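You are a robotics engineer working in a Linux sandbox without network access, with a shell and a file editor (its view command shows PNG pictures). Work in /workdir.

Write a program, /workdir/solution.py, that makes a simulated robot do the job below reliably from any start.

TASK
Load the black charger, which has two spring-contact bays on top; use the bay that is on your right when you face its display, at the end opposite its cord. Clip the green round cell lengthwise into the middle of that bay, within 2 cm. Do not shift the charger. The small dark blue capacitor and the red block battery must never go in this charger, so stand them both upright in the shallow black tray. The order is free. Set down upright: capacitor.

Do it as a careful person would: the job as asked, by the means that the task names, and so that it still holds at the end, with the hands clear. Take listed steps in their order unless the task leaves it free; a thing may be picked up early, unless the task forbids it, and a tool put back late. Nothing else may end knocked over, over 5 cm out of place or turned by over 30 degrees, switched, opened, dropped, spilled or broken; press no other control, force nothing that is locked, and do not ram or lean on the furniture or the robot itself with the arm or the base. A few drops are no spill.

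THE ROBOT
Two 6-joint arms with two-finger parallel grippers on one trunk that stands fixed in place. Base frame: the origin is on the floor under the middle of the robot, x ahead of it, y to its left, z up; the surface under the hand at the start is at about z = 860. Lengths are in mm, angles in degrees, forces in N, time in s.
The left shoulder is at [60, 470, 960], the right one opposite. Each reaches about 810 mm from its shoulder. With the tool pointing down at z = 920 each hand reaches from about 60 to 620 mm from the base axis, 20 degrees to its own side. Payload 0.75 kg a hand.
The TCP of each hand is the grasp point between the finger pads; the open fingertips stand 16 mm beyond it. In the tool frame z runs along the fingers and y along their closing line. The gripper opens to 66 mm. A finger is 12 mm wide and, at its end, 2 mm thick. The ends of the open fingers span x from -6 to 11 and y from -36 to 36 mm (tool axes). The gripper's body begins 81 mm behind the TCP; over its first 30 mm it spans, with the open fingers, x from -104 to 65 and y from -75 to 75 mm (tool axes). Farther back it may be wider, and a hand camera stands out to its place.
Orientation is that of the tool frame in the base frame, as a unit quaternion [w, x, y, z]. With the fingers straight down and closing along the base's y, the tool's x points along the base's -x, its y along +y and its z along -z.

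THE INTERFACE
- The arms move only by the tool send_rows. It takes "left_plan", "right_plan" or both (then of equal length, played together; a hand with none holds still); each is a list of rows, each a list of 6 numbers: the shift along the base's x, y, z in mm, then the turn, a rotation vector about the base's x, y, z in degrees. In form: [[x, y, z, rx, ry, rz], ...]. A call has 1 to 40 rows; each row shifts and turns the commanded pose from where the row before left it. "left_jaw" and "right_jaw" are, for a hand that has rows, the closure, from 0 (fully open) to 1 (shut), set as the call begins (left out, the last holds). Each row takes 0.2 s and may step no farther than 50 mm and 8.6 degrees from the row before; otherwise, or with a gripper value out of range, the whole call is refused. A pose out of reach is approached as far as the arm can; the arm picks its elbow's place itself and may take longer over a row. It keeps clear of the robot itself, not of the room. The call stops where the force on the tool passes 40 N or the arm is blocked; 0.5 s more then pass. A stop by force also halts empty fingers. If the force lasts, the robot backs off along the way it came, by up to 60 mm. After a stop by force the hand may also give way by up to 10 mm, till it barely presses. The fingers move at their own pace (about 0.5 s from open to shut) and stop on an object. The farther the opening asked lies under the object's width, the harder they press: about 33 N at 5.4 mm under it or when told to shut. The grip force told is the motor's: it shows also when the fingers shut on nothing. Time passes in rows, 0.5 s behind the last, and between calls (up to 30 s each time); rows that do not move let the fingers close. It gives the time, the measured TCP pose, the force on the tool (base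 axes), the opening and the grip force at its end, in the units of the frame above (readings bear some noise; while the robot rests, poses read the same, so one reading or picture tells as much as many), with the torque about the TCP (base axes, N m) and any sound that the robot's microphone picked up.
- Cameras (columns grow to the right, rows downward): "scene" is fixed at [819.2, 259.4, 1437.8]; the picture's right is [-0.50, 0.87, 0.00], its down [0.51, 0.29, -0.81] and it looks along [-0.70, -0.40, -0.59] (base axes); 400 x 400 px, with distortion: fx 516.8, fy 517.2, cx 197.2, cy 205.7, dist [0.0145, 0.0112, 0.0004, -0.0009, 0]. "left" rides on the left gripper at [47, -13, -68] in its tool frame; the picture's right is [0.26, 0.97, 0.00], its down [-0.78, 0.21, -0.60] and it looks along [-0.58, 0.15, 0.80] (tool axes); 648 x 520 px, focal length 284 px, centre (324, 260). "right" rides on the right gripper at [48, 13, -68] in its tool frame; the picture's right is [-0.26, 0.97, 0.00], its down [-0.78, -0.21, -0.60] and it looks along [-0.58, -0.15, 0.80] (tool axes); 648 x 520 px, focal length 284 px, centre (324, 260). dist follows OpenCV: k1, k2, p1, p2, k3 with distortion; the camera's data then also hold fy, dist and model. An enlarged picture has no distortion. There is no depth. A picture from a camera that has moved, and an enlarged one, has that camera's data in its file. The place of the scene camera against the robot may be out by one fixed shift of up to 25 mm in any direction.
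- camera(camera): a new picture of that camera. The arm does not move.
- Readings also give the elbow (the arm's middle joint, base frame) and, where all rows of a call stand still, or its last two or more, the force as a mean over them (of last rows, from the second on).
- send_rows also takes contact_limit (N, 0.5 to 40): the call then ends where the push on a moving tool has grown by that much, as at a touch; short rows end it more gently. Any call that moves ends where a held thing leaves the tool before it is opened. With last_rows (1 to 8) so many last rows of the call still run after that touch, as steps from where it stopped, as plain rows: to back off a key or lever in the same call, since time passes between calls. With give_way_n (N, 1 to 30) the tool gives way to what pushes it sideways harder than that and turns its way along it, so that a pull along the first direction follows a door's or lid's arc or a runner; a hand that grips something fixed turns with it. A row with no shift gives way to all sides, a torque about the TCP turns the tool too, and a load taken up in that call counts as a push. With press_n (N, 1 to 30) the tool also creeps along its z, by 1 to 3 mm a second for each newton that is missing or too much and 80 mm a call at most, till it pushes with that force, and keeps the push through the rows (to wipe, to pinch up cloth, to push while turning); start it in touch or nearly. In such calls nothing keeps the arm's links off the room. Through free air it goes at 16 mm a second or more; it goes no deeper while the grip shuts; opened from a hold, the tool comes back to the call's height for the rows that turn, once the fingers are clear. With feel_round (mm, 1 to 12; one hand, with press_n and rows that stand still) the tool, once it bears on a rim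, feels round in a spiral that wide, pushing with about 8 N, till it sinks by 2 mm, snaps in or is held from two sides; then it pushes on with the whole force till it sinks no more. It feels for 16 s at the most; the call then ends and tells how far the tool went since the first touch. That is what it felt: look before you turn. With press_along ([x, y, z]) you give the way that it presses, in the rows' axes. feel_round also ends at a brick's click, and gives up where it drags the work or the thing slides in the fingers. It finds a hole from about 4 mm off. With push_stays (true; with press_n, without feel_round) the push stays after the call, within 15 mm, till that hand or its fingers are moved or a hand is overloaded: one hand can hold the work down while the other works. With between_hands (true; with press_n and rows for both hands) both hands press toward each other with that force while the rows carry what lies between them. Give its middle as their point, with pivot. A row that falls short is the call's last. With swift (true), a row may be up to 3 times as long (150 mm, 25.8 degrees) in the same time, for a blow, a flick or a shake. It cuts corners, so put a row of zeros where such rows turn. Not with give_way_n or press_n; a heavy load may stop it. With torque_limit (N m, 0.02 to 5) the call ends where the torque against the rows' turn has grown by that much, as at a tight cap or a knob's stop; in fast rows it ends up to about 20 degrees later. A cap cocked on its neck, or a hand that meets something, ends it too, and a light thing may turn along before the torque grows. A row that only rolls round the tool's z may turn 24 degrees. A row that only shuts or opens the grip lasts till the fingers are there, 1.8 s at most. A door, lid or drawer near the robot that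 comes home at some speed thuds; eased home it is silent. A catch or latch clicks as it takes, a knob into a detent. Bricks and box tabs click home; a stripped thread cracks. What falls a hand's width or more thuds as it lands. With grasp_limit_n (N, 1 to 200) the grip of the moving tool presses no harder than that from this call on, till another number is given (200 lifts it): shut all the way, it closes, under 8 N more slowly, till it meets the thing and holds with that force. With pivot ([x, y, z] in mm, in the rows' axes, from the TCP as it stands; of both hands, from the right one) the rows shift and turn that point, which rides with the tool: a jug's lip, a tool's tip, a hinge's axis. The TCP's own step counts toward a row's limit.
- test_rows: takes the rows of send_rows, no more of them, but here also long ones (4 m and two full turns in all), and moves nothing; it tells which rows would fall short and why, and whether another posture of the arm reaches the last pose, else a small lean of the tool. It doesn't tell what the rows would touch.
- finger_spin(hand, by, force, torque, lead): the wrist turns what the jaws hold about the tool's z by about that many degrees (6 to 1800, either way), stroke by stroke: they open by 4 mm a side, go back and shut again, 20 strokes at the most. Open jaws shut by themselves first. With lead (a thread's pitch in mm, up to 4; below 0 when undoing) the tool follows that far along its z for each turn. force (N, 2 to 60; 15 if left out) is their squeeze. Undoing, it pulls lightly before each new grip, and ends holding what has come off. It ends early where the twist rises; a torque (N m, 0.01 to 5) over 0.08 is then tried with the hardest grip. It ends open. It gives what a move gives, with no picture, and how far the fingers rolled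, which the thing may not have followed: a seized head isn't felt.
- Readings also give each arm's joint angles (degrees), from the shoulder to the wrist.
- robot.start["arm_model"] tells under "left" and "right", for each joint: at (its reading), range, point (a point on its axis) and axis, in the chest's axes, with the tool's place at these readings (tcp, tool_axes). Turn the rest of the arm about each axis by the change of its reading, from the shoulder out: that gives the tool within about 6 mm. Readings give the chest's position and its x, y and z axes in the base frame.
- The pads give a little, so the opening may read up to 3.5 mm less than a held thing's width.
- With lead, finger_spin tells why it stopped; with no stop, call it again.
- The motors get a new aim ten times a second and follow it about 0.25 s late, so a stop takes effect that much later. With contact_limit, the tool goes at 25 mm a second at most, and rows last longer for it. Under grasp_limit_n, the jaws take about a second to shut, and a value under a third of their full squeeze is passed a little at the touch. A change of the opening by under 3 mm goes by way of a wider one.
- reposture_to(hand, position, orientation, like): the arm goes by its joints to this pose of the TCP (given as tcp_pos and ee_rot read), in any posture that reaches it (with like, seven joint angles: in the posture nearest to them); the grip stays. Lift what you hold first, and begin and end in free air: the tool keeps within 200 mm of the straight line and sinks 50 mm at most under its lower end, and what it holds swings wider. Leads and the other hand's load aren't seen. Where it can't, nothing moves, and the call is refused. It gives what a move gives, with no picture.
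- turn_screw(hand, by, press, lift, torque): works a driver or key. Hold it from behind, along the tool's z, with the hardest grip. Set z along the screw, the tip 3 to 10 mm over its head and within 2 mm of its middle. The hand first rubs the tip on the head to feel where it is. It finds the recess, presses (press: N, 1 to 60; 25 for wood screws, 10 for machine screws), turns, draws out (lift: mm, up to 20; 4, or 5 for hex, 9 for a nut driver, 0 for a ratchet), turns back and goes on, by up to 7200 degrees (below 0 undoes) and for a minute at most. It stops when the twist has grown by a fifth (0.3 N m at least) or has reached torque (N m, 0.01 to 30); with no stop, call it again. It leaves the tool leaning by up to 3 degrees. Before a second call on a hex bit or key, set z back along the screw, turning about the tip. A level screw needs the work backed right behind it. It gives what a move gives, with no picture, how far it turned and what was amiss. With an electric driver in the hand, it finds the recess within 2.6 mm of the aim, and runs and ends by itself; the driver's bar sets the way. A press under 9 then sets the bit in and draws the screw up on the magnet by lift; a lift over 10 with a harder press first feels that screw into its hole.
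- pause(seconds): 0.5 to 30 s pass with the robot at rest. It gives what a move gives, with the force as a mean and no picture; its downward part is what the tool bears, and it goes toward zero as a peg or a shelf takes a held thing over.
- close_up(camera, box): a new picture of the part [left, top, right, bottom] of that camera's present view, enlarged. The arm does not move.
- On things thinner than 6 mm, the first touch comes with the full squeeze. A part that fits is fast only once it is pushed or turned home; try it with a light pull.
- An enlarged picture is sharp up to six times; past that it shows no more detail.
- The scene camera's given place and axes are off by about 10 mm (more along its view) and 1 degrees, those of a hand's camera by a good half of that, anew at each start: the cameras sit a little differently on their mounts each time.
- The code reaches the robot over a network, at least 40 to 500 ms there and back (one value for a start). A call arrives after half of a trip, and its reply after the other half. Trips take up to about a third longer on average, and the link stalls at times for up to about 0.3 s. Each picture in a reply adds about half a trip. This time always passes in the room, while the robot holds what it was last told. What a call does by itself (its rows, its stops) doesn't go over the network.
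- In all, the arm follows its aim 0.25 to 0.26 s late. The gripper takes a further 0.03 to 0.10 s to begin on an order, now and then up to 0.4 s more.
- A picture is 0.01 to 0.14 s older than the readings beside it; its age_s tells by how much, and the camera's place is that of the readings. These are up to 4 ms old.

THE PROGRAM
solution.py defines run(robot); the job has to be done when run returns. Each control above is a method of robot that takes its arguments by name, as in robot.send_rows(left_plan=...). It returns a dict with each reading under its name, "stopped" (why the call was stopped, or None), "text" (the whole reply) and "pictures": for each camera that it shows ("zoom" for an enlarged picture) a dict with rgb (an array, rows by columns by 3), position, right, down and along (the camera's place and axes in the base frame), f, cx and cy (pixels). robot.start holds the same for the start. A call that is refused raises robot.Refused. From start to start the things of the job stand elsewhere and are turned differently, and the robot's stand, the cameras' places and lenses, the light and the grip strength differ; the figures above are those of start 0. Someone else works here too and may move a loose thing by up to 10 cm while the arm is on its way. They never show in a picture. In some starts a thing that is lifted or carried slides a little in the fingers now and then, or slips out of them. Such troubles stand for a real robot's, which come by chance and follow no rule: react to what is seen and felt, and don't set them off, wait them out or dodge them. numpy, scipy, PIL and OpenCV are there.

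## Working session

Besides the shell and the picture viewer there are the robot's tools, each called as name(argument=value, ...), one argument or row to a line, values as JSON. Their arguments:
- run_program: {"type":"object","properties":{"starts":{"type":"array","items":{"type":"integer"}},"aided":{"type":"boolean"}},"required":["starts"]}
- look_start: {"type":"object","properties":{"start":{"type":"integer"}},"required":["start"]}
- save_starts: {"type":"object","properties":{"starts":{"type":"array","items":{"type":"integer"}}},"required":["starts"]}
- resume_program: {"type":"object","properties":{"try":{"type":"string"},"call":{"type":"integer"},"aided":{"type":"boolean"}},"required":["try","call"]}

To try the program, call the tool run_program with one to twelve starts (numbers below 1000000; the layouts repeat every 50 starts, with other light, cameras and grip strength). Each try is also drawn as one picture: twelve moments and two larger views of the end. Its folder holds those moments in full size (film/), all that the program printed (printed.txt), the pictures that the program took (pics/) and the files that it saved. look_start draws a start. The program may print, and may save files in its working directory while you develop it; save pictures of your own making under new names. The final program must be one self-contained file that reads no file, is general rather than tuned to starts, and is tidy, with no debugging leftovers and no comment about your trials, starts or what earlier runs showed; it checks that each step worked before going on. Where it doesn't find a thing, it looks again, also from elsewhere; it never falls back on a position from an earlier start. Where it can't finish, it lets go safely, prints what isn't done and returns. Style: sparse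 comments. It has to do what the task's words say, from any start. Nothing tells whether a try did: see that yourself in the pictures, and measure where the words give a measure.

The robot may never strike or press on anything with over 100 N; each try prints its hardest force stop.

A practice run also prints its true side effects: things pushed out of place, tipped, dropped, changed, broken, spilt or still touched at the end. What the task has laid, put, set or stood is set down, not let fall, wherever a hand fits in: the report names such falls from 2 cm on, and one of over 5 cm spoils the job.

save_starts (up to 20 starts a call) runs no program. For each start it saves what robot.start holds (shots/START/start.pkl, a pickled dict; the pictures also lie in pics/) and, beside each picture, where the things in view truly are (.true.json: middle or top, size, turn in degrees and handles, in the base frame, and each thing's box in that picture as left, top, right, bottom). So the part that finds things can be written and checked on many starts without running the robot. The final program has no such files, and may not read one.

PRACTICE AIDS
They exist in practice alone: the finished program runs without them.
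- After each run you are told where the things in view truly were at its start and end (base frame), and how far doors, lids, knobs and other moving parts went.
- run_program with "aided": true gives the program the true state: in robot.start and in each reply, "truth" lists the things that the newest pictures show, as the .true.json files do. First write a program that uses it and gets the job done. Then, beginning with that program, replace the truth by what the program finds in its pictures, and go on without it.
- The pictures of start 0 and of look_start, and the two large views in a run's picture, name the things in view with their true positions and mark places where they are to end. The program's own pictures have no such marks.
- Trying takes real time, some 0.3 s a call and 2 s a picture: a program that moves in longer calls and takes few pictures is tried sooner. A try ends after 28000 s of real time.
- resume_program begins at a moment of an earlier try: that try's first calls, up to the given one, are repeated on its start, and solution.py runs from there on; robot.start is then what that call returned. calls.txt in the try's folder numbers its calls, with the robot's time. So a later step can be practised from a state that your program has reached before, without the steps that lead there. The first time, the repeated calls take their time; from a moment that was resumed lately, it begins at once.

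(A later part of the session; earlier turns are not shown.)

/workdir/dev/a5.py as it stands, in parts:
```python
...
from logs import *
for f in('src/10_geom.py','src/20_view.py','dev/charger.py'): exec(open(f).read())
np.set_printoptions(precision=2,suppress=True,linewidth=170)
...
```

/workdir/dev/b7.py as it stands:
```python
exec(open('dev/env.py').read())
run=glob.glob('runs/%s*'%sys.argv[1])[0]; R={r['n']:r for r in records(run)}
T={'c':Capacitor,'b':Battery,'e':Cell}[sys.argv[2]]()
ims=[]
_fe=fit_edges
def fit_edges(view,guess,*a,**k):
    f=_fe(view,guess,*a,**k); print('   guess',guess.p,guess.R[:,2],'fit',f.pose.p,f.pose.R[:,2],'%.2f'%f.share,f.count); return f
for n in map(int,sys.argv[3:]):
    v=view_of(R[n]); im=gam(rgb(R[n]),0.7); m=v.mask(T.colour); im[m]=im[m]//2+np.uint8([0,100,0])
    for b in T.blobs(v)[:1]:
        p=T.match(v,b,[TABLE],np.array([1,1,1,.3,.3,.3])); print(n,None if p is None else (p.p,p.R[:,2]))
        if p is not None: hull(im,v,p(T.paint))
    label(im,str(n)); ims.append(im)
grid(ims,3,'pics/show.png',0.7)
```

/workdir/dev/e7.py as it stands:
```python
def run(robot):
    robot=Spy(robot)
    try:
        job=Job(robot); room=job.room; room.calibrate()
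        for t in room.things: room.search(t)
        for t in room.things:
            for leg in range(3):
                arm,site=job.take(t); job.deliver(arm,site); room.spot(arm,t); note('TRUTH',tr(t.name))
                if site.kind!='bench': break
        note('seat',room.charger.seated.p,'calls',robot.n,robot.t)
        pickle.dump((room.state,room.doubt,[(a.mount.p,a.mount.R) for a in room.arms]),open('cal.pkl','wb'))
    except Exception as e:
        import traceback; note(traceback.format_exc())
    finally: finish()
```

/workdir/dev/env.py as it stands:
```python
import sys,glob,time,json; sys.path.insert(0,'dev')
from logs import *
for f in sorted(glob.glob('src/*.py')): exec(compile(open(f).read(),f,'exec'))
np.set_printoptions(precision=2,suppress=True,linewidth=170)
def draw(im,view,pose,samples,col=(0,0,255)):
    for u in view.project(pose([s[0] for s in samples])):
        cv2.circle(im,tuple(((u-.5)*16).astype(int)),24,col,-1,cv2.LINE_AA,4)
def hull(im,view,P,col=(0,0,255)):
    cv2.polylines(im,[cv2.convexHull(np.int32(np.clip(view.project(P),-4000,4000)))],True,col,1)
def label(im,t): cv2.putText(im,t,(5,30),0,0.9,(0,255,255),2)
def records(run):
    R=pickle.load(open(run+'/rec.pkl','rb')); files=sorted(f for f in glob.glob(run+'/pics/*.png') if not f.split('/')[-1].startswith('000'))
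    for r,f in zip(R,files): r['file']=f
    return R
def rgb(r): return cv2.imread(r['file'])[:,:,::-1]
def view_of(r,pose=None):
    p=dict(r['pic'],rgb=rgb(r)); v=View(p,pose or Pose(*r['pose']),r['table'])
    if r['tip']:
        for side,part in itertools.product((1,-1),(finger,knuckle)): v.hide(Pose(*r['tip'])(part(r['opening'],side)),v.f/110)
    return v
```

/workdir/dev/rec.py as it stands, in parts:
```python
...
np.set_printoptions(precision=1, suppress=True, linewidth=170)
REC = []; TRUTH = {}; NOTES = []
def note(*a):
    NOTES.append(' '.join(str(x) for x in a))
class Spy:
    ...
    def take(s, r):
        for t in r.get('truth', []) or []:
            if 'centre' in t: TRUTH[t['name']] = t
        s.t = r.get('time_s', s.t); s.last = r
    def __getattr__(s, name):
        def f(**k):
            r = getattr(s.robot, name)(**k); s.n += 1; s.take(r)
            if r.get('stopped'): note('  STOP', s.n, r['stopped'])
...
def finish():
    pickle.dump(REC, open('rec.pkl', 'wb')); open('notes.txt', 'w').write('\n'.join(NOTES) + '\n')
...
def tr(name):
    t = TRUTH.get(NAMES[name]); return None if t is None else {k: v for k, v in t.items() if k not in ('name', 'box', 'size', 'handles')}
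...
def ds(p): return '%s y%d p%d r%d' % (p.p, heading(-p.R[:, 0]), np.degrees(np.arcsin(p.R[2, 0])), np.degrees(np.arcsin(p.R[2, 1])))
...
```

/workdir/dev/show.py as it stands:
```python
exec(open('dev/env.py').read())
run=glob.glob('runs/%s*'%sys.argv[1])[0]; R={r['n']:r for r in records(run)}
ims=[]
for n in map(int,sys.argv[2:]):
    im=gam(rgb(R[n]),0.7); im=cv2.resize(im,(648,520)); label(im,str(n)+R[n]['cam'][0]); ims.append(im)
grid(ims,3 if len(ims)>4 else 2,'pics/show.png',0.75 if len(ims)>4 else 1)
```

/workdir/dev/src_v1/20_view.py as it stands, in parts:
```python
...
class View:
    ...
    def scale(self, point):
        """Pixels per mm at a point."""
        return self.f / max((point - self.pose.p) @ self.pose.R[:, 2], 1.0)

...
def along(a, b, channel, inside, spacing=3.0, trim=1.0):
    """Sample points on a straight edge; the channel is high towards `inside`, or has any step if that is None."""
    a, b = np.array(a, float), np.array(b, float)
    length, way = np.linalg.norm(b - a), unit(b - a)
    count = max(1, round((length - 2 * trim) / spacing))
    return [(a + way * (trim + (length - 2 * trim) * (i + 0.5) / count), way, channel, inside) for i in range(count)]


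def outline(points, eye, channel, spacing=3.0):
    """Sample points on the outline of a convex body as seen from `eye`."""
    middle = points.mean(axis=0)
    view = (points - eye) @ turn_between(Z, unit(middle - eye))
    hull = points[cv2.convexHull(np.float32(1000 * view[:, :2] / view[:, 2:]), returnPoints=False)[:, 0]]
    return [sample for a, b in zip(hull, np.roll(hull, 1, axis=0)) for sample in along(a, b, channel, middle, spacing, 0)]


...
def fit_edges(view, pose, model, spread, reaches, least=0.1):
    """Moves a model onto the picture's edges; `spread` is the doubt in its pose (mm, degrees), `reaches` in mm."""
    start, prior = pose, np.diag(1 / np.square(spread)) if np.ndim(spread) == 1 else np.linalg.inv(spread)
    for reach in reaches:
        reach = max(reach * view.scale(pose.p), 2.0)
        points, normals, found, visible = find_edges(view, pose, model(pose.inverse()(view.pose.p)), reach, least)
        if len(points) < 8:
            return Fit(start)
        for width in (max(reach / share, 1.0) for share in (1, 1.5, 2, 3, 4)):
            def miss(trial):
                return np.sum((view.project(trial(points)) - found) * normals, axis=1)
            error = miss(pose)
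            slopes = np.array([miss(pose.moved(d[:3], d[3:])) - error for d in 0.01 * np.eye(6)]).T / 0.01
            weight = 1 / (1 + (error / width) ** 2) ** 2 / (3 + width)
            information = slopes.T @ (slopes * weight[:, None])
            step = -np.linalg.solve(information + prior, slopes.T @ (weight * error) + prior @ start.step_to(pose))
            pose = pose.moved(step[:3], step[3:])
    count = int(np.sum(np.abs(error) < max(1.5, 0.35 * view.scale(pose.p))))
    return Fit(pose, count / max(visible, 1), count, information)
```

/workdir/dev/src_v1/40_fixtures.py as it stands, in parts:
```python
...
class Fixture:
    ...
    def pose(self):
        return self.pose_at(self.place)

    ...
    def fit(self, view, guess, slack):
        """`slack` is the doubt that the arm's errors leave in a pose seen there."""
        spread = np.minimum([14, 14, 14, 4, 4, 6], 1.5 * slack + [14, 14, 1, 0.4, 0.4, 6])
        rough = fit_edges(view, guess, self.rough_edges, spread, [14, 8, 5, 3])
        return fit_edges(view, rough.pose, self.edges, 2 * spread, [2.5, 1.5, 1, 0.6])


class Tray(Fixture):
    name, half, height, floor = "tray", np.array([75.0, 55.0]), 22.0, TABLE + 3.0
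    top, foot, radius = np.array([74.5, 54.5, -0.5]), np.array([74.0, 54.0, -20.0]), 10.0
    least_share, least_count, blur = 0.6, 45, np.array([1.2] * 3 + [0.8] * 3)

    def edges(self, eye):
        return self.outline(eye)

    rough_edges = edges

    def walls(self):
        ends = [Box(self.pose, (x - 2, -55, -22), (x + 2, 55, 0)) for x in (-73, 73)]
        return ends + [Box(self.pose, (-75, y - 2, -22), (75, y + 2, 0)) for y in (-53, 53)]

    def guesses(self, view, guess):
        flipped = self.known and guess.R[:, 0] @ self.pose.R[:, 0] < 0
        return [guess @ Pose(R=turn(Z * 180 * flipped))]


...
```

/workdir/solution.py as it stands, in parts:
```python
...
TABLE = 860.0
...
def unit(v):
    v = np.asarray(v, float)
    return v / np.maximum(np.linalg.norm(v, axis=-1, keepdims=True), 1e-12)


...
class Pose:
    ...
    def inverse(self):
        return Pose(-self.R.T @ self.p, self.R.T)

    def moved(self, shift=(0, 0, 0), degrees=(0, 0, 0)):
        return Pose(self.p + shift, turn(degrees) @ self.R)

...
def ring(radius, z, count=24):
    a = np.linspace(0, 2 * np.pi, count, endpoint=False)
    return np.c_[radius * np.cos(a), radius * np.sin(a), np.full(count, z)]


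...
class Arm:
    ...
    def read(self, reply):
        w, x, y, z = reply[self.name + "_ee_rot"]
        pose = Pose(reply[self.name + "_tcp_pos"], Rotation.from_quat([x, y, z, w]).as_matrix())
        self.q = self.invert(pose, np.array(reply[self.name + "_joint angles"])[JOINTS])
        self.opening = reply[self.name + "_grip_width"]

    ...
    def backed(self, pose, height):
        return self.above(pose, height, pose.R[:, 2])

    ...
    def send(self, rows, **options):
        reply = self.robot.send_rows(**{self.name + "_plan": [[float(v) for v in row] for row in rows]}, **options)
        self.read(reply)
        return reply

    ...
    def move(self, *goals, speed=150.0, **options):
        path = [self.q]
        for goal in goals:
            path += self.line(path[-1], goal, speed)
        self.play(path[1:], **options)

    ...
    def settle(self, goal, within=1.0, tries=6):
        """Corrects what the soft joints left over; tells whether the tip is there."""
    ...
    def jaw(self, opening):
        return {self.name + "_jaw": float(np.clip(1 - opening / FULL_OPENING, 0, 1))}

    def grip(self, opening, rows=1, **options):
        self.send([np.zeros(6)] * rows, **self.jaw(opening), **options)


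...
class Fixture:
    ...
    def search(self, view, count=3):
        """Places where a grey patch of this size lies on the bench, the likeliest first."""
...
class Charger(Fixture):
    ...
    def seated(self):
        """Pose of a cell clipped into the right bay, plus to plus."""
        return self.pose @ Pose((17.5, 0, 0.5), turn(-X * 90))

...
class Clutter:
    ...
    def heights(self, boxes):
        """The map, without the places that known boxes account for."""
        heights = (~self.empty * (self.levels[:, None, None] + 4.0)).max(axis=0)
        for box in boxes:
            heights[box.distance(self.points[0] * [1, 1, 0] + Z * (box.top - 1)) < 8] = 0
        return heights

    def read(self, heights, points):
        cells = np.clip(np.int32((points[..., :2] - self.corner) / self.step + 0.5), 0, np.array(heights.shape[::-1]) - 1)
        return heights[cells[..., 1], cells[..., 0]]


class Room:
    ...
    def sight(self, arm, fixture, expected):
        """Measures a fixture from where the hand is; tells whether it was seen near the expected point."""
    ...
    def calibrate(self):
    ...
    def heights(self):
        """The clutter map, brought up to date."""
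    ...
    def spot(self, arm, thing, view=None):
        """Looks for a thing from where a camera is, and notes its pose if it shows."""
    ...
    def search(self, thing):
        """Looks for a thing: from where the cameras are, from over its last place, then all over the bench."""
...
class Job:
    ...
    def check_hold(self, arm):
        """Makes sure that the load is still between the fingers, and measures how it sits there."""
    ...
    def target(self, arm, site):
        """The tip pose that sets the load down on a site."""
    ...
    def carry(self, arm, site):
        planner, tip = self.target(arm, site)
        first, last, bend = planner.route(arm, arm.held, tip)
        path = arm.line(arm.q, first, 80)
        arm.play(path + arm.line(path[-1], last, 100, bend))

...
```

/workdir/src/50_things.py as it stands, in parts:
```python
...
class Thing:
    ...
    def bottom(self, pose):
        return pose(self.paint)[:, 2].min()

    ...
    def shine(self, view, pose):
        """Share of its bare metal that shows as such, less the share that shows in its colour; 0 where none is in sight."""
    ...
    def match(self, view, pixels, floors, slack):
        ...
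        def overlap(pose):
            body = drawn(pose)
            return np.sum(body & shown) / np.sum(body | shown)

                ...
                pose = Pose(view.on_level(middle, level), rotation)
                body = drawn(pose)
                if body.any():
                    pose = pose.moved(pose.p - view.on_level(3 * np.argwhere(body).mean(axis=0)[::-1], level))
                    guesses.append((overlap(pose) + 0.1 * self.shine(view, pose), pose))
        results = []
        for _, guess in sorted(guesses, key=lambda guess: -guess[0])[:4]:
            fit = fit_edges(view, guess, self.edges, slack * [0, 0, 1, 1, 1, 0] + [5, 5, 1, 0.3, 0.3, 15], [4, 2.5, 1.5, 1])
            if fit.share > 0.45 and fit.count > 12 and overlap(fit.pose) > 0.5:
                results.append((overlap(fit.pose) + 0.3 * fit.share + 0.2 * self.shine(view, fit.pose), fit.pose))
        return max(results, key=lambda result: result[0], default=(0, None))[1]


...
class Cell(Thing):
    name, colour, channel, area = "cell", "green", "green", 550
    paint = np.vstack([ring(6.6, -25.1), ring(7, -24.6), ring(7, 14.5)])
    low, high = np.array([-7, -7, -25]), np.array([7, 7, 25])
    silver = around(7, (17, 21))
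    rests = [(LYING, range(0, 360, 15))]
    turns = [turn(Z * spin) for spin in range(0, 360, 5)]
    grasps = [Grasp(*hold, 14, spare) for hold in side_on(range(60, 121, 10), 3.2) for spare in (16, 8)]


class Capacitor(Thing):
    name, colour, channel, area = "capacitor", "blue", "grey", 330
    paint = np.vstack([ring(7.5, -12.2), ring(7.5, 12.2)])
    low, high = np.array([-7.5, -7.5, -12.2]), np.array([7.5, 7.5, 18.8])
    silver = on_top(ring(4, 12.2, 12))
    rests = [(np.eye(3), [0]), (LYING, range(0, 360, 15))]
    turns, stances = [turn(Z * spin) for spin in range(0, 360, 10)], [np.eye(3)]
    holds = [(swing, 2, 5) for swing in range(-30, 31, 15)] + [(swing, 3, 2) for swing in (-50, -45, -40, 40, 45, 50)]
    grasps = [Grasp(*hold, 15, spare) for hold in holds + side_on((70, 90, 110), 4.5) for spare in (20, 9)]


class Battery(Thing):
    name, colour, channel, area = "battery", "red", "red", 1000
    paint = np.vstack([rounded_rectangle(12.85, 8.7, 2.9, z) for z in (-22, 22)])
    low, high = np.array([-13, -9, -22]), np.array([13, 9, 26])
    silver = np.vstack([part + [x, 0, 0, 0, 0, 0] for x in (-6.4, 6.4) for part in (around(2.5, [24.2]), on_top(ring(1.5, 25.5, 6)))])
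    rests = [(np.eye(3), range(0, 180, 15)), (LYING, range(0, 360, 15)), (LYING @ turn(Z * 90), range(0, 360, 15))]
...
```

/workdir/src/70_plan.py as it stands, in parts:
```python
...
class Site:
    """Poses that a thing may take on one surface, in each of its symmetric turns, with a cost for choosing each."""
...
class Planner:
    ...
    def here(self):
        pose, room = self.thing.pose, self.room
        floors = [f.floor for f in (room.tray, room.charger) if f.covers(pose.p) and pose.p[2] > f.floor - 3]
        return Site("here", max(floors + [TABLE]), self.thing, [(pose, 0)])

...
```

View /workdir/pics/show.png

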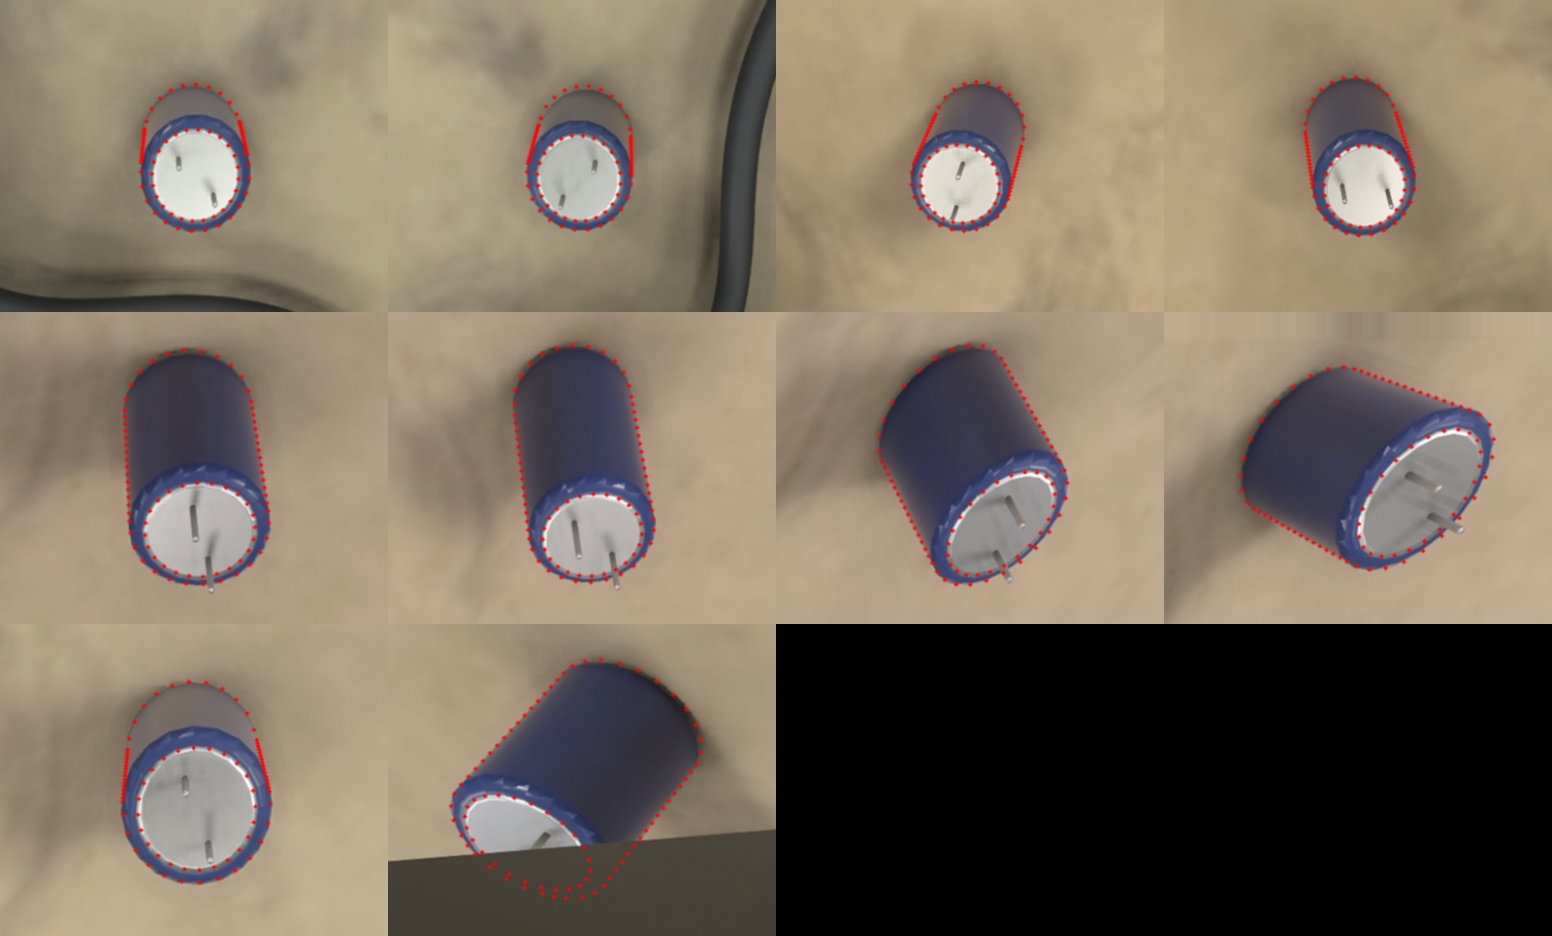

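```bash
cd /workdir
python3 - <<'EOF'
p='src/50_things.py'
s=open(p).read()
s=s.replace('''    paint = np.vstack([ring(7.5, -12.2), ring(7.5, 12.2)])
    low, high = np.array([-7.5, -7.5, -12.2]), np.array([7.5, 7.5, 18.8])
''','''    paint, disc = np.vstack([ring(7.8, -12.3), ring(7.8, 11.6), ring(7.05, 12.3)]), ring(6.2, 12.2)
    low, high = np.array([-7.7, -7.7, -12.3]), np.array([7.7, 7.7, 18.7])
''')
s=s.replace('''for spare in (20, 9)]


class Battery''','''for spare in (20, 9)]

    def edges(self, eye):
        rim = outline(self.disc, eye, "light", 1.5) if unit(eye - 12 * Z)[2] > 0.3 else []
        return super().edges(eye) + rim


class Battery''')
s=s.replace('''            if fit.share > 0.45 and fit.count > 12 and overlap(fit.pose) > 0.5:
                results.append((overlap(fit.pose) + 0.3 * fit.share + 0.2 * self.shine(view, fit.pose), fit.pose))
        return max(results, key=lambda result: result[0], default=(0, None))[1]''','''            if fit.share > 0.6 and fit.count > 12 and overlap(fit.pose) > 0.5:
                results.append((overlap(fit.pose) + fit.share + 0.2 * self.shine(view, fit.pose), fit.pose))
        return max(results, key=lambda result: result[0], default=(0, None))[1]''')
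open(p,'w').write(s)
p='src/20_view.py'
s=open(p).read()
s=s.replace('''    return [sample for a, b in zip(hull, np.roll(hull, 1, axis=0)) for sample in along(a, b, channel, middle, spacing, 0)]''',
'''    return [sample for a, b in zip(hull, np.roll(hull, 1, axis=0))
            for sample in along(a, b, channel, middle, spacing / np.linalg.norm(np.cross(unit(b - a), unit(a - eye))), 0)]''')
s=s.replace("max(1.5, 0.35 * view.scale(pose.p))","max(1.5, 0.42 * view.scale(pose.p))")
open(p,'w').write(s)
p='src/40_fixtures.py'
s=open(p).read()
s=s.replace("22.0, TABLE + 3.0","22.0, TABLE + 3.8")
open(p,'w').write(s)
EOF
python3 dev/b7.py 010 c 98 107 49 116 41 111 | grep -v guess;python3 dev/b7.py 010 c 116 99 102;  cat src/*.py dev/rec.py dev/e7.py > solution.py
```

```text
98 (array([287.91, 100.62, 872.77]), array([-0., -0.,  1.]))
107 (array([289.17, 100.34, 872.14]), array([-0.01,  0.  ,  1.  ]))
49 (array([286.85, 102.34, 872.89]), array([ 0., -0.,  1.]))
116 None
41 (array([287.28,  97.46, 872.38]), array([ 0., -0.,  1.]))
111 (array([286.38,  98.8 , 873.4 ]), array([-0., -0.,  1.]))
   guess [525.72 276.55 867.8 ] [ 0.26 -0.97  0.  ] fit [526.58 274.69 867.16] [ 0.01 -1.    0.  ] 0.38 29
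   guess [525.63 276.57 867.8 ] [-0. -1.  0.] fit [526.28 274.68 867.25] [ 0.02 -1.   -0.  ] 0.35 26
   guess [525.66 277.22 867.8 ] [0. 1. 0.] fit [525.58 275.85 866.88] [ 0.1   0.99 -0.  ] 0.40 19
   guess [525.66 277.11 867.8 ] [-0.26  0.97  0.  ] fit [526.07 276.61 866.75] [0.08 1.   0.  ] 0.42 20
116 None
   guess [530.56 280.06 867.8 ] [ 0.26 -0.97  0.  ] fit [530.49 279.53 867.12] [ 0.12 -0.99 -0.  ] 0.29 22
   guess [530.37 280.02 867.8 ] [-0. -1.  0.] fit [530.38 279.4  867.19] [ 0.12 -0.99  0.  ] 0.27 21
   guess [530.48 280.76 867.8 ] [0. 1. 0.] fit [528.66 281.07 867.24] [0.14 0.99 0.  ] 0.41 19
   guess [530.37 280.42 867.8 ] [-0.26  0.97  0.  ] fit [528.88 278.87 867.14] [0.08 1.   0.  ] 0.33 16
99 None
   guess [531.96 281.22 867.8 ] [ 0.26 -0.97  0.  ] fit [531.65 280.46 867.24] [ 0.13 -0.99 -0.  ] 0.25 19
   guess [531.77 281.23 867.8 ] [-0. -1.  0.] fit [531.61 280.24 867.31] [ 0.12 -0.99 -0.  ] 0.25 19
   guess [531.84 281.85 867.8 ] [0. 1. 0.] fit [530.51 280.09 867.08] [0.08 1.   0.  ] 0.36 17
   guess [531.71 281.61 867.8 ] [-0.26  0.97  0.  ] fit [530.48 280.3  867.12] [0.07 1.   0.  ] 0.33 16
102 None
```

run_program(
  starts=[0],
  aided=true,
)

```text
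start 0: the program ran to its end; ended at 221 s after 171 calls; force stops 0; side effects: none; picture: runs/011_start0/film.png
truly, at the start (base frame, mm): rechargeable cell middle [368.0, -72.0, 867.0], turned 0.0 degrees; right charger bay top [448.0, 50.0, 896.0], turned 0.0 degrees; capacitor middle [279.0, 98.0, 875.0], turned 64.0 degrees; antistatic tray top [380.0, -200.0, 863.0], turned 0.0 degrees; block battery middle [362.0, 200.0, 884.0], turned 26.0 degrees; antistatic tray middle [380.0, -200.0, 871.0], turned 0.0 degrees; left contact spring middle [413.0, 25.0, 903.0], slid to -0.0 (shut 0.0, open 3.0); cell charger middle [430.0, 50.0, 883.0], turned 0.0 degrees; right contact spring middle [448.0, 25.0, 903.0], slid to -0.0 (shut 0.0, open 3.0); cell charger cord middle [451.0, 202.0, 878.0]; antistatic brush middle [490.0, 220.0, 868.0], turned 0.0 degrees; cell charger plug middle [440.0, 300.0, 881.0], turned 0.0 degrees; supply lead plug middle [538.0, 0.0, 863.0], turned -90.0 degrees; cleaning cloth middle [318.0, 368.0, 861.0]; four-port controller board middle [576.0, -324.0, 882.0], turned -90.0 degrees; blue audio board middle [535.0, 282.0, 865.0], turned -98.0 degrees
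truly, at the end (base frame, mm): rechargeable cell middle [441.0, 52.0, 906.0], turned -1.0 degrees; right charger bay top [439.0, 51.0, 896.0], turned -1.0 degrees; capacitor middle [425.0, -198.0, 879.0], turned 21.0 degrees; antistatic tray top [381.0, -199.0, 863.0], turned 0.0 degrees; block battery middle [348.0, -199.0, 888.0], turned 28.0 degrees; right contact spring middle [438.0, 25.0, 903.0], slid to 0.3 (shut 0.0, open 3.0); left contact spring middle [403.0, 26.0, 903.0], slid to -0.0 (shut 0.0, open 3.0); cell charger middle [421.0, 51.0, 883.0], turned -1.0 degrees; cell charger cord middle [447.0, 202.0, 878.0]; supply lead plug middle [538.0, 0.0, 863.0], turned -90.0 degrees; supply lead middle [616.0, 99.0, 863.0]; antistatic tray middle [381.0, -199.0, 871.0], turned 0.0 degrees; white lead plug middle [674.0, -55.0, 865.0], turned -177.0 degrees; alcohol pad tin middle [750.0, 35.0, 871.0], turned -90.0 degrees; cleaning cloth middle [318.0, 368.0, 861.0]; four-port controller board middle [576.0, -324.0, 882.0], turned -90.0 degrees
truly, parts that move: left contact spring slides from 0 (shut) to 3 (open) mm: -0 at the start, -0 to -0 on the way, -0 at the end; right contact spring slides from 0 (shut) to 3 (open) mm: -0 at the start, -0 to 0.3 on the way, 0.3 at the end; ultrasonic bath power switch turns from -12 (shut) to 12 (open) degrees: -12 at the start, -12 to -12 on the way, -12 at the end; fan push switch slides from 0 (shut) to 3 (open) mm: -0 at the start, -0 to -0 on the way, -0 at the end; disc hub turns from 0 (shut) to 360 (open) degrees: -0 at the start, -0 to -0 on the way, -0 at the end; fan rotor turns from 0 (shut) to 360 (open) degrees: 0 at the start, 0 to 0 on the way, 0 at the end; bath lid turns from 0 (shut) to 105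 (open) degrees: -0 at the start, -0 to -0 on the way, -0 at the end; voltage dial turns from 0 (shut) to 240 (open) degrees: 0 at the start, 0 to 0 on the way, 0 at the end
```

```bash
cd /workdir; sed -n '/TRUTH/,$p' runs/011_start0/notes.txt | sed -n '14,200p' | cut -c1-200
```

```text
settle 97 True [-0.9  0.7  1.2  0.3 -0.2 -0.1] F [0.  2.2 6. ]
grip 99 27.5 0.0 [ 360.5 -195.2  886.9] y30 p-14 r0
spot 103 right battery True [ 359.2 -195.8  885.7] z [-0.  0.  1.] err [12.2  4.2 -2.3]
TRUTH {'centre': [347.0, -200.0, 888.0], 'yaw': 28.0, 'tilt': 0, 'foot_top_z': [864.0, 912.0]}
PLAN 103 capacitor right open 35 [287.7 100.7 870.2] y70 p-15 r0 tray cost 3.3
spot 106 right capacitor True [287.1 101.5 872. ] z [-0. -0.  1.] err [ 8.1  3.5 -3. ]
spot 106 right battery False
spot 106 right cell False
spot 109 right capacitor True [287.  101.2 872.5] z [-0. -0.  1.] err [ 8.   3.2 -2.5]
settle 110 True [-0.5 -0.9  0.5  0.4  1.   0.5] F [ -8.9 -20.2  -3.4]
settle 114 True [ 0.5  0.5  1.1  0.3 -0.4  0. ] F [ -6.  -14.4   0.2]
grip 115 14.2 33.2 [287.  102.1 868.5] y73 p-14 r0
hold 118 share 1.00 40 [-1.1  0.1 -3.8] z [-13.9   0.8 -55.6] err [ 8.   4.2 -3.6] w 14.2
route 118 [285.4  97.9 906.7] y73 p-15 r0 > [ 436.3 -194.1  906.3] y29 p-14 r0 [-0. -0.  0.]
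hold 124 share 1.00 40 [-1.   0.1 -4.1] z [-13.8   0.8 -55.6] err [12.2  5.5 -3. ] w 14.2
settle 125 True [ 1.  -0.2  1.9  0.3 -0.1 -0.2] F [ 2.  -0.4  5.7]
grip 127 25.1 0.0 [ 436.1 -194.   867.8] y28 p-14 r1
spot 131 right capacitor True [ 436.8 -192.9  876.2] z [-0. -0.  1.] err [11.8  5.1 -2.8]
TRUTH {'centre': [425.0, -198.0, 879.0], 'yaw': 21.0, 'tilt': 0, 'foot_top_z': [864.0, 895.0]}
PLAN 131 cell left open 30 [380.8 -68.2 864.1] y-90 p-19 r4 bay cost 4.1
spot 135 left cell True [378.5 -68.9 866.9] z [-0.  1.  0.] err [10.5  3.1 -0.1]
spot 136 left battery True [ 361.3 -195.9  887.7] z [-0.  0.  1.] err [13.3  3.1 -0.3]
spot 137 left capacitor True [ 438.3 -194.7  877.8] z [0. 0. 1.] err [13.3  3.3 -1.2]
spot 140 left cell True [378.5 -67.9 867.8] z [-0.  1. -0.] err [10.5  4.1  0.8]
settle 143 False [-0.1 -0.9 -1.1 -0.1  1.2 -0.2] F [ 4.2 -6.8 -4.9]
settle 146 True [ 0.1 -0.2  0.5 -0.2 -0.9  0.3] F [-7.8 13.9  0.4]
grip 147 12.8 33.1 [378.3 -67.3 864.1] y-92 p-19 r8
hold 150 share 0.66 19 [-2.8 -0.  -1.8] z [ 53.4  -0.7 -20.9] err [ 9.8  3.  -1.1] w 12.8
route 150 [377.2 -65.  923.2] y-92 p-19 r8 > [456.3  57.6 922.9] y-90 p-21 r3 [ 0. -0.  0.]
learn 153 left charger share 1.00 91 miss [-0.8 -0.6 -0.7 -0.2  0.1  0. ] surprise 2.1 True [438.6  55.4   0.9]
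hold 155 share 0.42 13 [-2.8 -0.  -1.8] z [ 53.4  -0.7 -20.9] err [ 8.5  5.1 -0.7] w 12.8
settle 161 True [ 0.5  0.2 -0.5 -0.5  0.1  0.1] F [-14.8  14.4  -2.4]
settle 166 False [-0.  -0.3  1.5  0.7 -0.5  0.3] F [ 7.6 -4.6  6.2]
grip 167 24.2 2.4 [455.   57.9 903.4] y-91 p-22 r3
spot 171 left cell True [448.3  59.7 905. ] z [0. 1. 0.] err [ 7.3  7.7 -1. ]
TRUTH {'centre': [441.0, 52.0, 906.0], 'yaw': -1.0, 'tilt': 8, 'foot_top_z': [896.0, 916.0]}
seat [456.1  55.7 903. ] calls 171 220.2
```

```bash
cd /workdir; python3 dev/show.py 011 149 150 154 155 170 171; sed -n 150,171p runs/011_start0/calls.txt | cut -c1-200; ls runs/011_start0 runs/011_start0/film
```

```text
150 198.2 s close_up
151 202.5 s send_rows
152 202.6 s camera
153 203.1 s close_up
154 204.2 s camera
155 204.5 s close_up
156 205.7 s send_rows
157 206.6 s send_rows
158 207.5 s send_rows
159 208.4 s send_rows
160 209.3 s send_rows
161 210.2 s send_rows
162 211.9 s send_rows
163 212.8 s send_rows
164 213.7 s send_rows
165 214.6 s send_rows
166 215.4 s send_rows
167 216.7 s send_rows
168 218.6 s send_rows
169 220.2 s send_rows
170 220.3 s camera
171 220.6 s close_up
runs/011_start0:
cal.pkl
calls.txt
film
film.png
notes.txt
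pics
printed.txt
rec.pkl
solution.py

runs/011_start0/film:
00_0s.png
01_17s.png
02_35s.png
03_53s.png
04_69s.png
05_85s.png
06_96s.png
07_119s.png
08_139s.png
09_164s.png
10_194s.png
11_221s.png
```

View /workdir/pics/show.png

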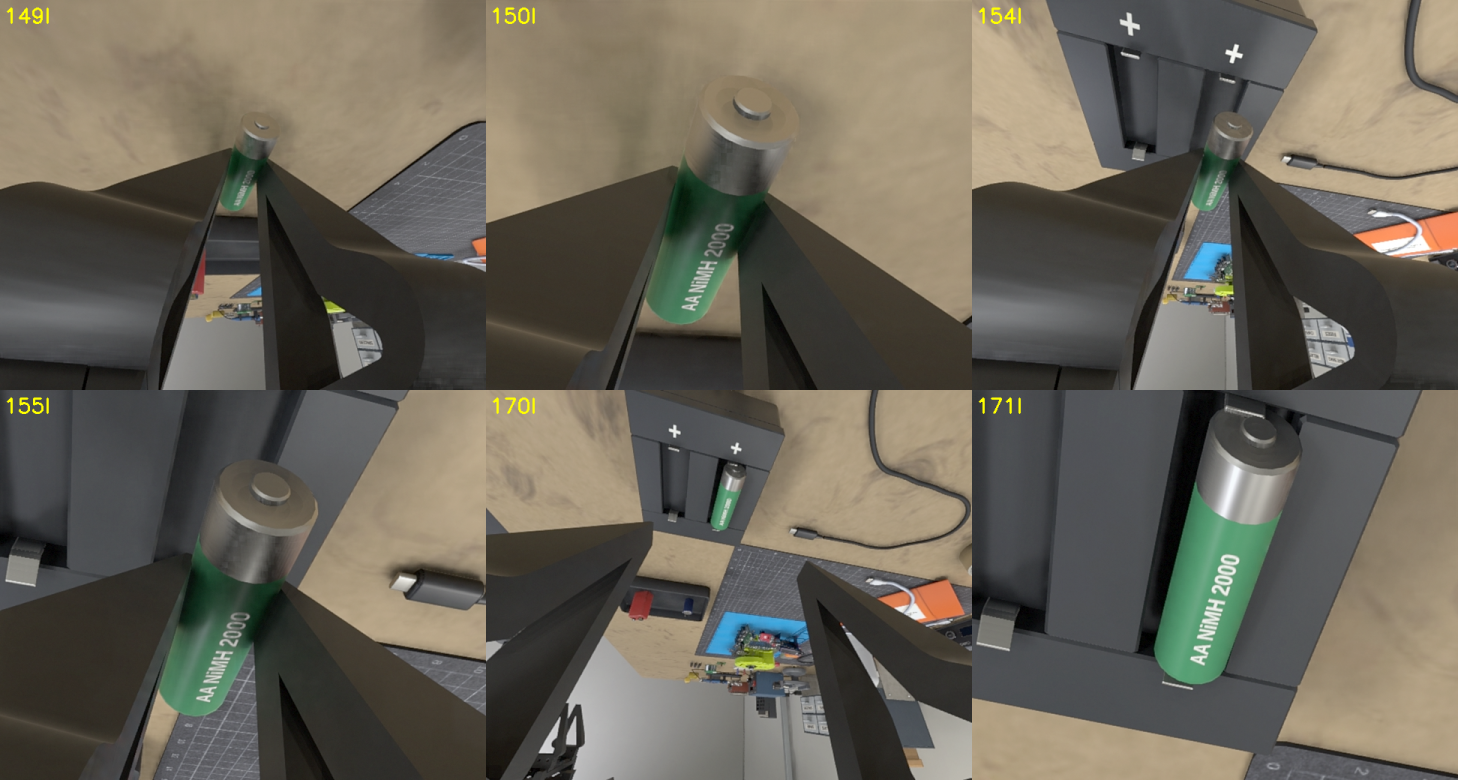

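```bash
cd /workdir
python3 - <<'EOF'
p='src/50_things.py'
s=open(p).read()
s=s.replace('''for spare in (16, 8)]
''','''for spare in (16, 8)]

    def edges(self, eye):
        band = ring(7, 14.5)
        seam = [sample for a, b in zip(band, np.roll(band, 1, axis=0)) if unit((a + b) * [1, 1, 0]) @ unit(eye - a) > 0.3
                for sample in along(a, b, "green", (a + b) / 2 - Z, 1.0, 0)]
        return [sample for sample in super().edges(eye) if sample[0][2] < 14] + seam
''')
open(p,'w').write(s)
p='dev/rec.py'
s=open(p).read()
s=s.replace('''            if 'centre' in t: TRUTH[t['name']] = t
''','''            if 'centre' in t:
                o = TRUTH.get(t['name']); key = lambda t: (t['centre'], t.get('yaw'), t.get('tilt'))
                if o and key(o) != key(t) and t['name'] in WATCH: note('    ~', s.n, WATCH[t['name']], *np.int32(t['centre']), 'yaw', t.get('yaw'), 'tilt', t.get('tilt'))
                TRUTH[t['name']] = t
''')
s=s.replace("REC = [];","WATCH = {'cell charger': 'CHARGER', 'antistatic tray': 'TRAY'}; REC = [];")
s+='''
def snapshot(job, name):
    room = job.room; st = room.robot.start; P = lambda p: None if p is None else (p.p, p.R); room.heights()
    start = {k: v for k, v in st.items() if k not in ('pictures', 'text', 'truth')}
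    start['pictures'] = {c: dict(p, rgb=np.zeros((6, 6, 3), np.uint8)) for c, p in st['pictures'].items()}
    d = dict(start=start, n=room.robot.n, table=room.table, state=room.state, doubt=room.doubt, empty=np.packbits(room.clutter.empty), things=[P(t.pose) for t in room.things],
             busy=room.busy and room.arms.index(room.busy), arms=[(P(a.mount), a.play_side, a.load and room.things.index(a.load), P(a.held), a.q, a.opening) for a in room.arms])
    pickle.dump(d, open(name + '.pkl', 'wb')); note('SNAPSHOT', name, room.robot.n)
def restore(robot, text):
    import base64, zlib
    d = pickle.loads(zlib.decompress(base64.b64decode(text))); robot.start = d['start']; robot.n = d['n']; P = lambda p: None if p is None else Pose(*p)
    job = Job(robot); room = job.room; room.table = d['table']; room.state[:] = d['state']; room.doubt = d['doubt']; room.charger.known = room.tray.known = True
    room.clutter.empty[:] = np.unpackbits(d['empty'])[:room.clutter.empty.size].reshape(room.clutter.empty.shape)
    for t, p in zip(room.things, d['things']): t.pose = P(p)
    room.busy = None if d['busy'] is None else room.arms[d['busy']]
    for a, (m, ps, l, h, q, o) in zip(room.arms, d['arms']): a.mount, a.play_side, a.load, a.held, a.q, a.opening = P(m), ps, None if l is None else room.things[l], P(h), q, o
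    return job
'''
open(p,'w').write(s)
EOF
cat > dev/mk.py <<'EOF'
import sys,glob,base64,zlib
parts=[open(f).read() for f in sorted(glob.glob('src/*.py'))]+[open('dev/rec.py').read()]
if len(sys.argv)>2: parts.append('SNAP=%r\n'%base64.b64encode(zlib.compress(open(sys.argv[2],'rb').read())).decode())
parts.append(open(sys.argv[1]).read())
open('solution.py','w').write(''.join(parts)); compile(''.join(parts),'s','exec')
EOF
cat > dev/e8.py <<'EOF'
WATCH.update({'rechargeable cell':'cell','right contact spring':'spring'})
DATA=[]
def keep(arm,tag):
    r=arm.robot.reply; DATA.append((tag,arm.q,r[arm.name+'_force'],r[arm.name+'_torque'])); note(tag,arm.robot.n,ds(arm.tip),'F',np.array(r[arm.name+'_force']))
def run(robot):
    robot=Spy(robot)
    try:
        job=Job(robot); room=job.room; room.calibrate(); t=room.things[2]
        room.search(t)
        arm,site=job.take(t); job.carry(arm,site); room.sight(arm,room.charger,room.charger.pose.p); job.check_hold(arm)
        snapshot(job,'hover')
        _,tip=job.target(arm,site); rise=(tip@arm.held).p[2]-903; note('rise',rise)
        tip=tip.moved([0,-1,7-rise])
        arm.move(tip.moved(Z*8),speed=50); arm.settle(tip.moved(Z*8),0.8); arm.move(tip,speed=30); keep(arm,'down'); arm.settle(tip,1.0,2)
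        arm.load=None; arm.grip(18,rows=2); arm.move(arm.backed(arm.tip,25),speed=60); arm.move(arm.backed(arm.tip,25),**arm.jaw(66))
        room.spot(arm,t); room.sight(arm,room.charger,room.charger.pose.p)
        snapshot(job,'laid')
        top=room.charger.seated.p+[0,-12,7]
        goal=Pose(top,tip.R); arm.move(goal.moved(Z*14),**arm.jaw(0)); arm.settle(goal.moved(Z*14),0.8); keep(arm,'over')
        for i in range(14):
            arm.send([[0,0,-2.5,0,0,0]]); keep(arm,'press%d'%i)
        arm.send([[0,0,7,0,0,0]]*5); keep(arm,'up')
        arm.move(arm.backed(arm.tip,45),**arm.jaw(66)); room.spot(arm,t); room.sight(arm,room.charger,room.charger.pose.p)
        note(tr('cell'), room.charger.pose.inverse()(t.pose.p))
    except Exception as e:
        import traceback; note(traceback.format_exc())
    finally: finish(); pickle.dump(DATA,open('data.pkl','wb'))
EOF
python3 dev/mk.py dev/e8.py
```

```text
(no output)
```

run_program(
  starts=[0],
  aided=true,
)

```text
start 0: the program ran to its end; ended at 61 s after 42 calls; force stops 0; side effects: none; picture: runs/012_start0/film.png
truly, at the start (base frame, mm): rechargeable cell middle [368.0, -72.0, 867.0], turned 0.0 degrees; right charger bay top [448.0, 50.0, 896.0], turned 0.0 degrees; capacitor middle [279.0, 98.0, 875.0], turned 64.0 degrees; antistatic tray top [380.0, -200.0, 863.0], turned 0.0 degrees; block battery middle [362.0, 200.0, 884.0], turned 26.0 degrees; antistatic tray middle [380.0, -200.0, 871.0], turned 0.0 degrees; left contact spring middle [413.0, 25.0, 903.0], slid to -0.0 (shut 0.0, open 3.0); cell charger middle [430.0, 50.0, 883.0], turned 0.0 degrees; right contact spring middle [448.0, 25.0, 903.0], slid to -0.0 (shut 0.0, open 3.0); cell charger cord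 middle [451.0, 202.0, 878.0]; antistatic brush middle [490.0, 220.0, 868.0], turned 0.0 degrees; cell charger plug middle [440.0, 300.0, 881.0], turned 0.0 degrees; supply lead plug middle [538.0, 0.0, 863.0], turned -90.0 degrees; cleaning cloth middle [318.0, 368.0, 861.0]; four-port controller board middle [576.0, -324.0, 882.0], turned -90.0 degrees; blue audio board middle [535.0, 282.0, 865.0], turned -98.0 degrees
truly, at the end (base frame, mm): rechargeable cell middle [368.0, -72.0, 867.0], turned 0.0 degrees; right charger bay top [448.0, 50.0, 896.0], turned 0.0 degrees; capacitor middle [279.0, 98.0, 875.0], turned 64.0 degrees; antistatic tray top [380.0, -200.0, 863.0], turned 0.0 degrees; block battery middle [362.0, 200.0, 884.0], turned 26.0 degrees; cleaning cloth middle [318.0, 368.0, 861.0]; right contact spring middle [448.0, 25.0, 903.0], slid to -0.0 (shut 0.0, open 3.0); cell charger middle [430.0, 50.0, 883.0], turned 0.0 degrees; cell charger plug middle [440.0, 300.0, 881.0], turned 0.0 degrees; antistatic tray middle [380.0, -200.0, 871.0], turned 0.0 degrees; supply lead plug middle [538.0, 0.0, 863.0], turned -90.0 degrees; lab beaker middle [525.0, 440.0, 907.0], turned -90.0 degrees; cell charger cord middle [451.0, 202.0, 878.0]; jug of flux cleaner middle [505.0, 550.0, 923.0], turned 0.0 degrees; antistatic brush middle [490.0, 220.0, 868.0], turned 0.0 degrees; blue audio board middle [535.0, 282.0, 865.0], turned -98.0 degrees
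truly, parts that move: left contact spring slides from 0 (shut) to 3 (open) mm: -0 at the start, -0 to -0 on the way, -0 at the end; right contact spring slides from 0 (shut) to 3 (open) mm: -0 at the start, -0 to -0 on the way, -0 at the end; ultrasonic bath power switch turns from -12 (shut) to 12 (open) degrees: -12 at the start, -12 to -12 on the way, -12 at the end; fan push switch slides from 0 (shut) to 3 (open) mm: -0 at the start, -0 to -0 on the way, -0 at the end; disc hub turns from 0 (shut) to 360 (open) degrees: -0 at the start, -0 to -0 on the way, -0 at the end
```

```bash
cd /workdir; sed -n '/PLAN/,$p' runs/012_start0/notes.txt | cut -c1-170
```

```text
(no output)
```

```bash
cd /workdir; tail -12 runs/012_start0/notes.txt | cut -c1-170; python3 dev/show.py 012 38 39 41 42
```

```text
  File "solution.py", line 1173, in take
    arm, grasp, site = self.reach(thing)
                       ~~~~~~~~~~^^^^^^^
  File "solution.py", line 1143, in reach
    arm, grasp, tip, site = Planner(room, thing).plan()
                            ~~~~~~~~~~~~~~~~~~~~~~~~~^^
  File "solution.py", line 1289, in g
    r = f(self, *a, **k); after(self, r, *a, **k); return r
  File "solution.py", line 1110, in plan
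    raise Trouble(f"no hand has a safe way to move the {thing.name}")
<run_path>.Trouble: no hand has a safe way to move the cell
```

View /workdir/pics/show.png

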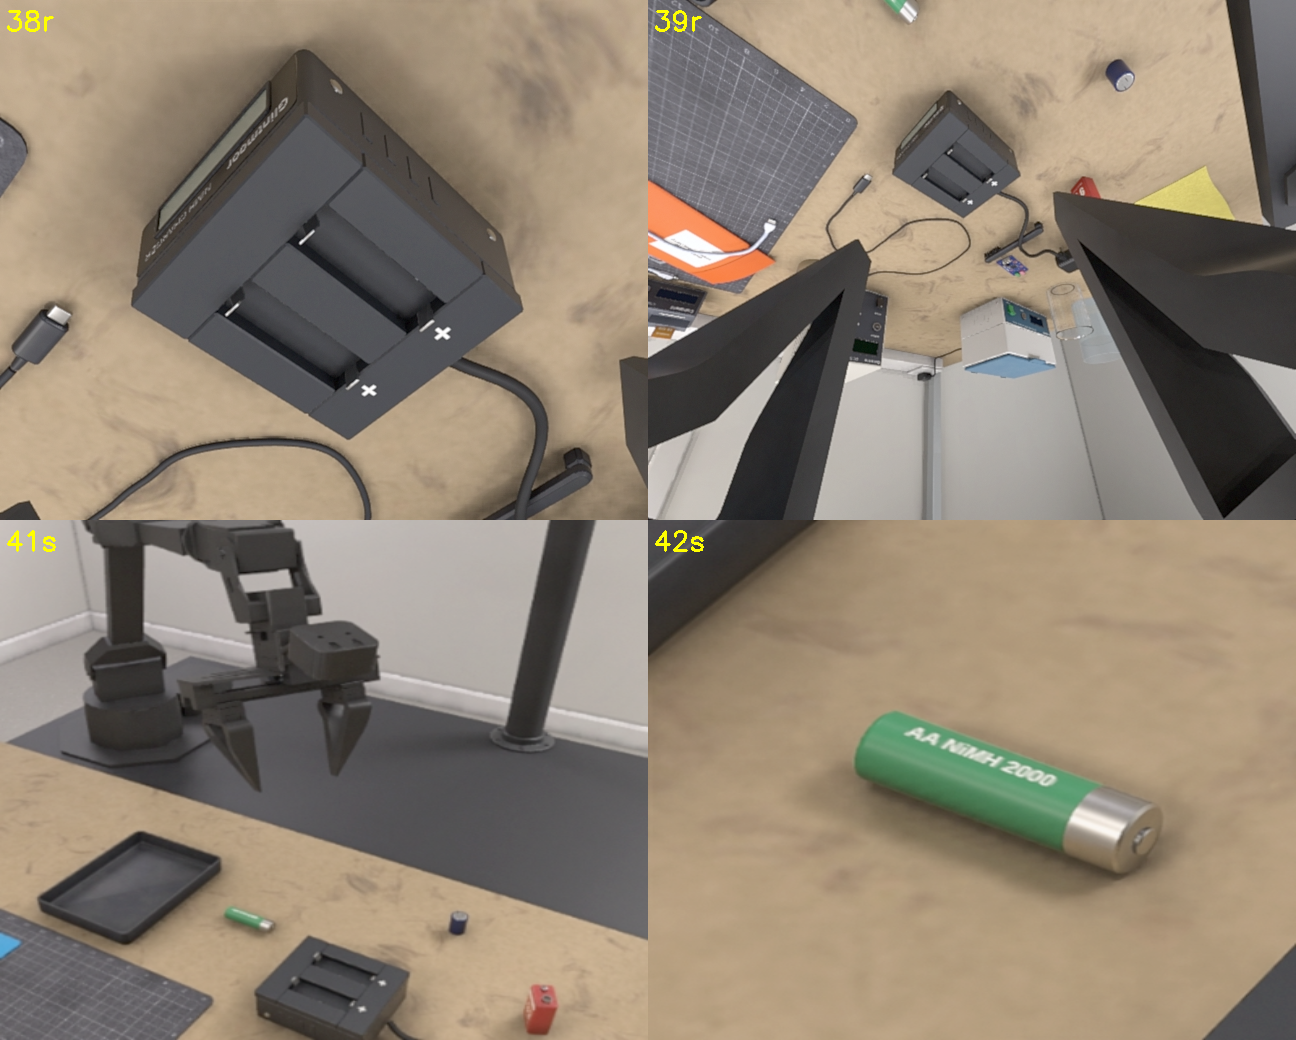

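```bash
cd /workdir
python3 - <<'EOF'
p='src/70_plan.py'
s=open(p).read()
s=s.replace('''        return Site("here", max(floors + [TABLE]), self.thing, [(pose, 0)])''','''        return Site("here", min(max(floors + [TABLE]), self.thing.bottom(pose) + 6 * bool(floors)), self.thing, [(pose, 0)])''')
open(p,'w').write(s)
EOF
python3 dev/mk.py dev/e8.py
```

```text
(no output)
```

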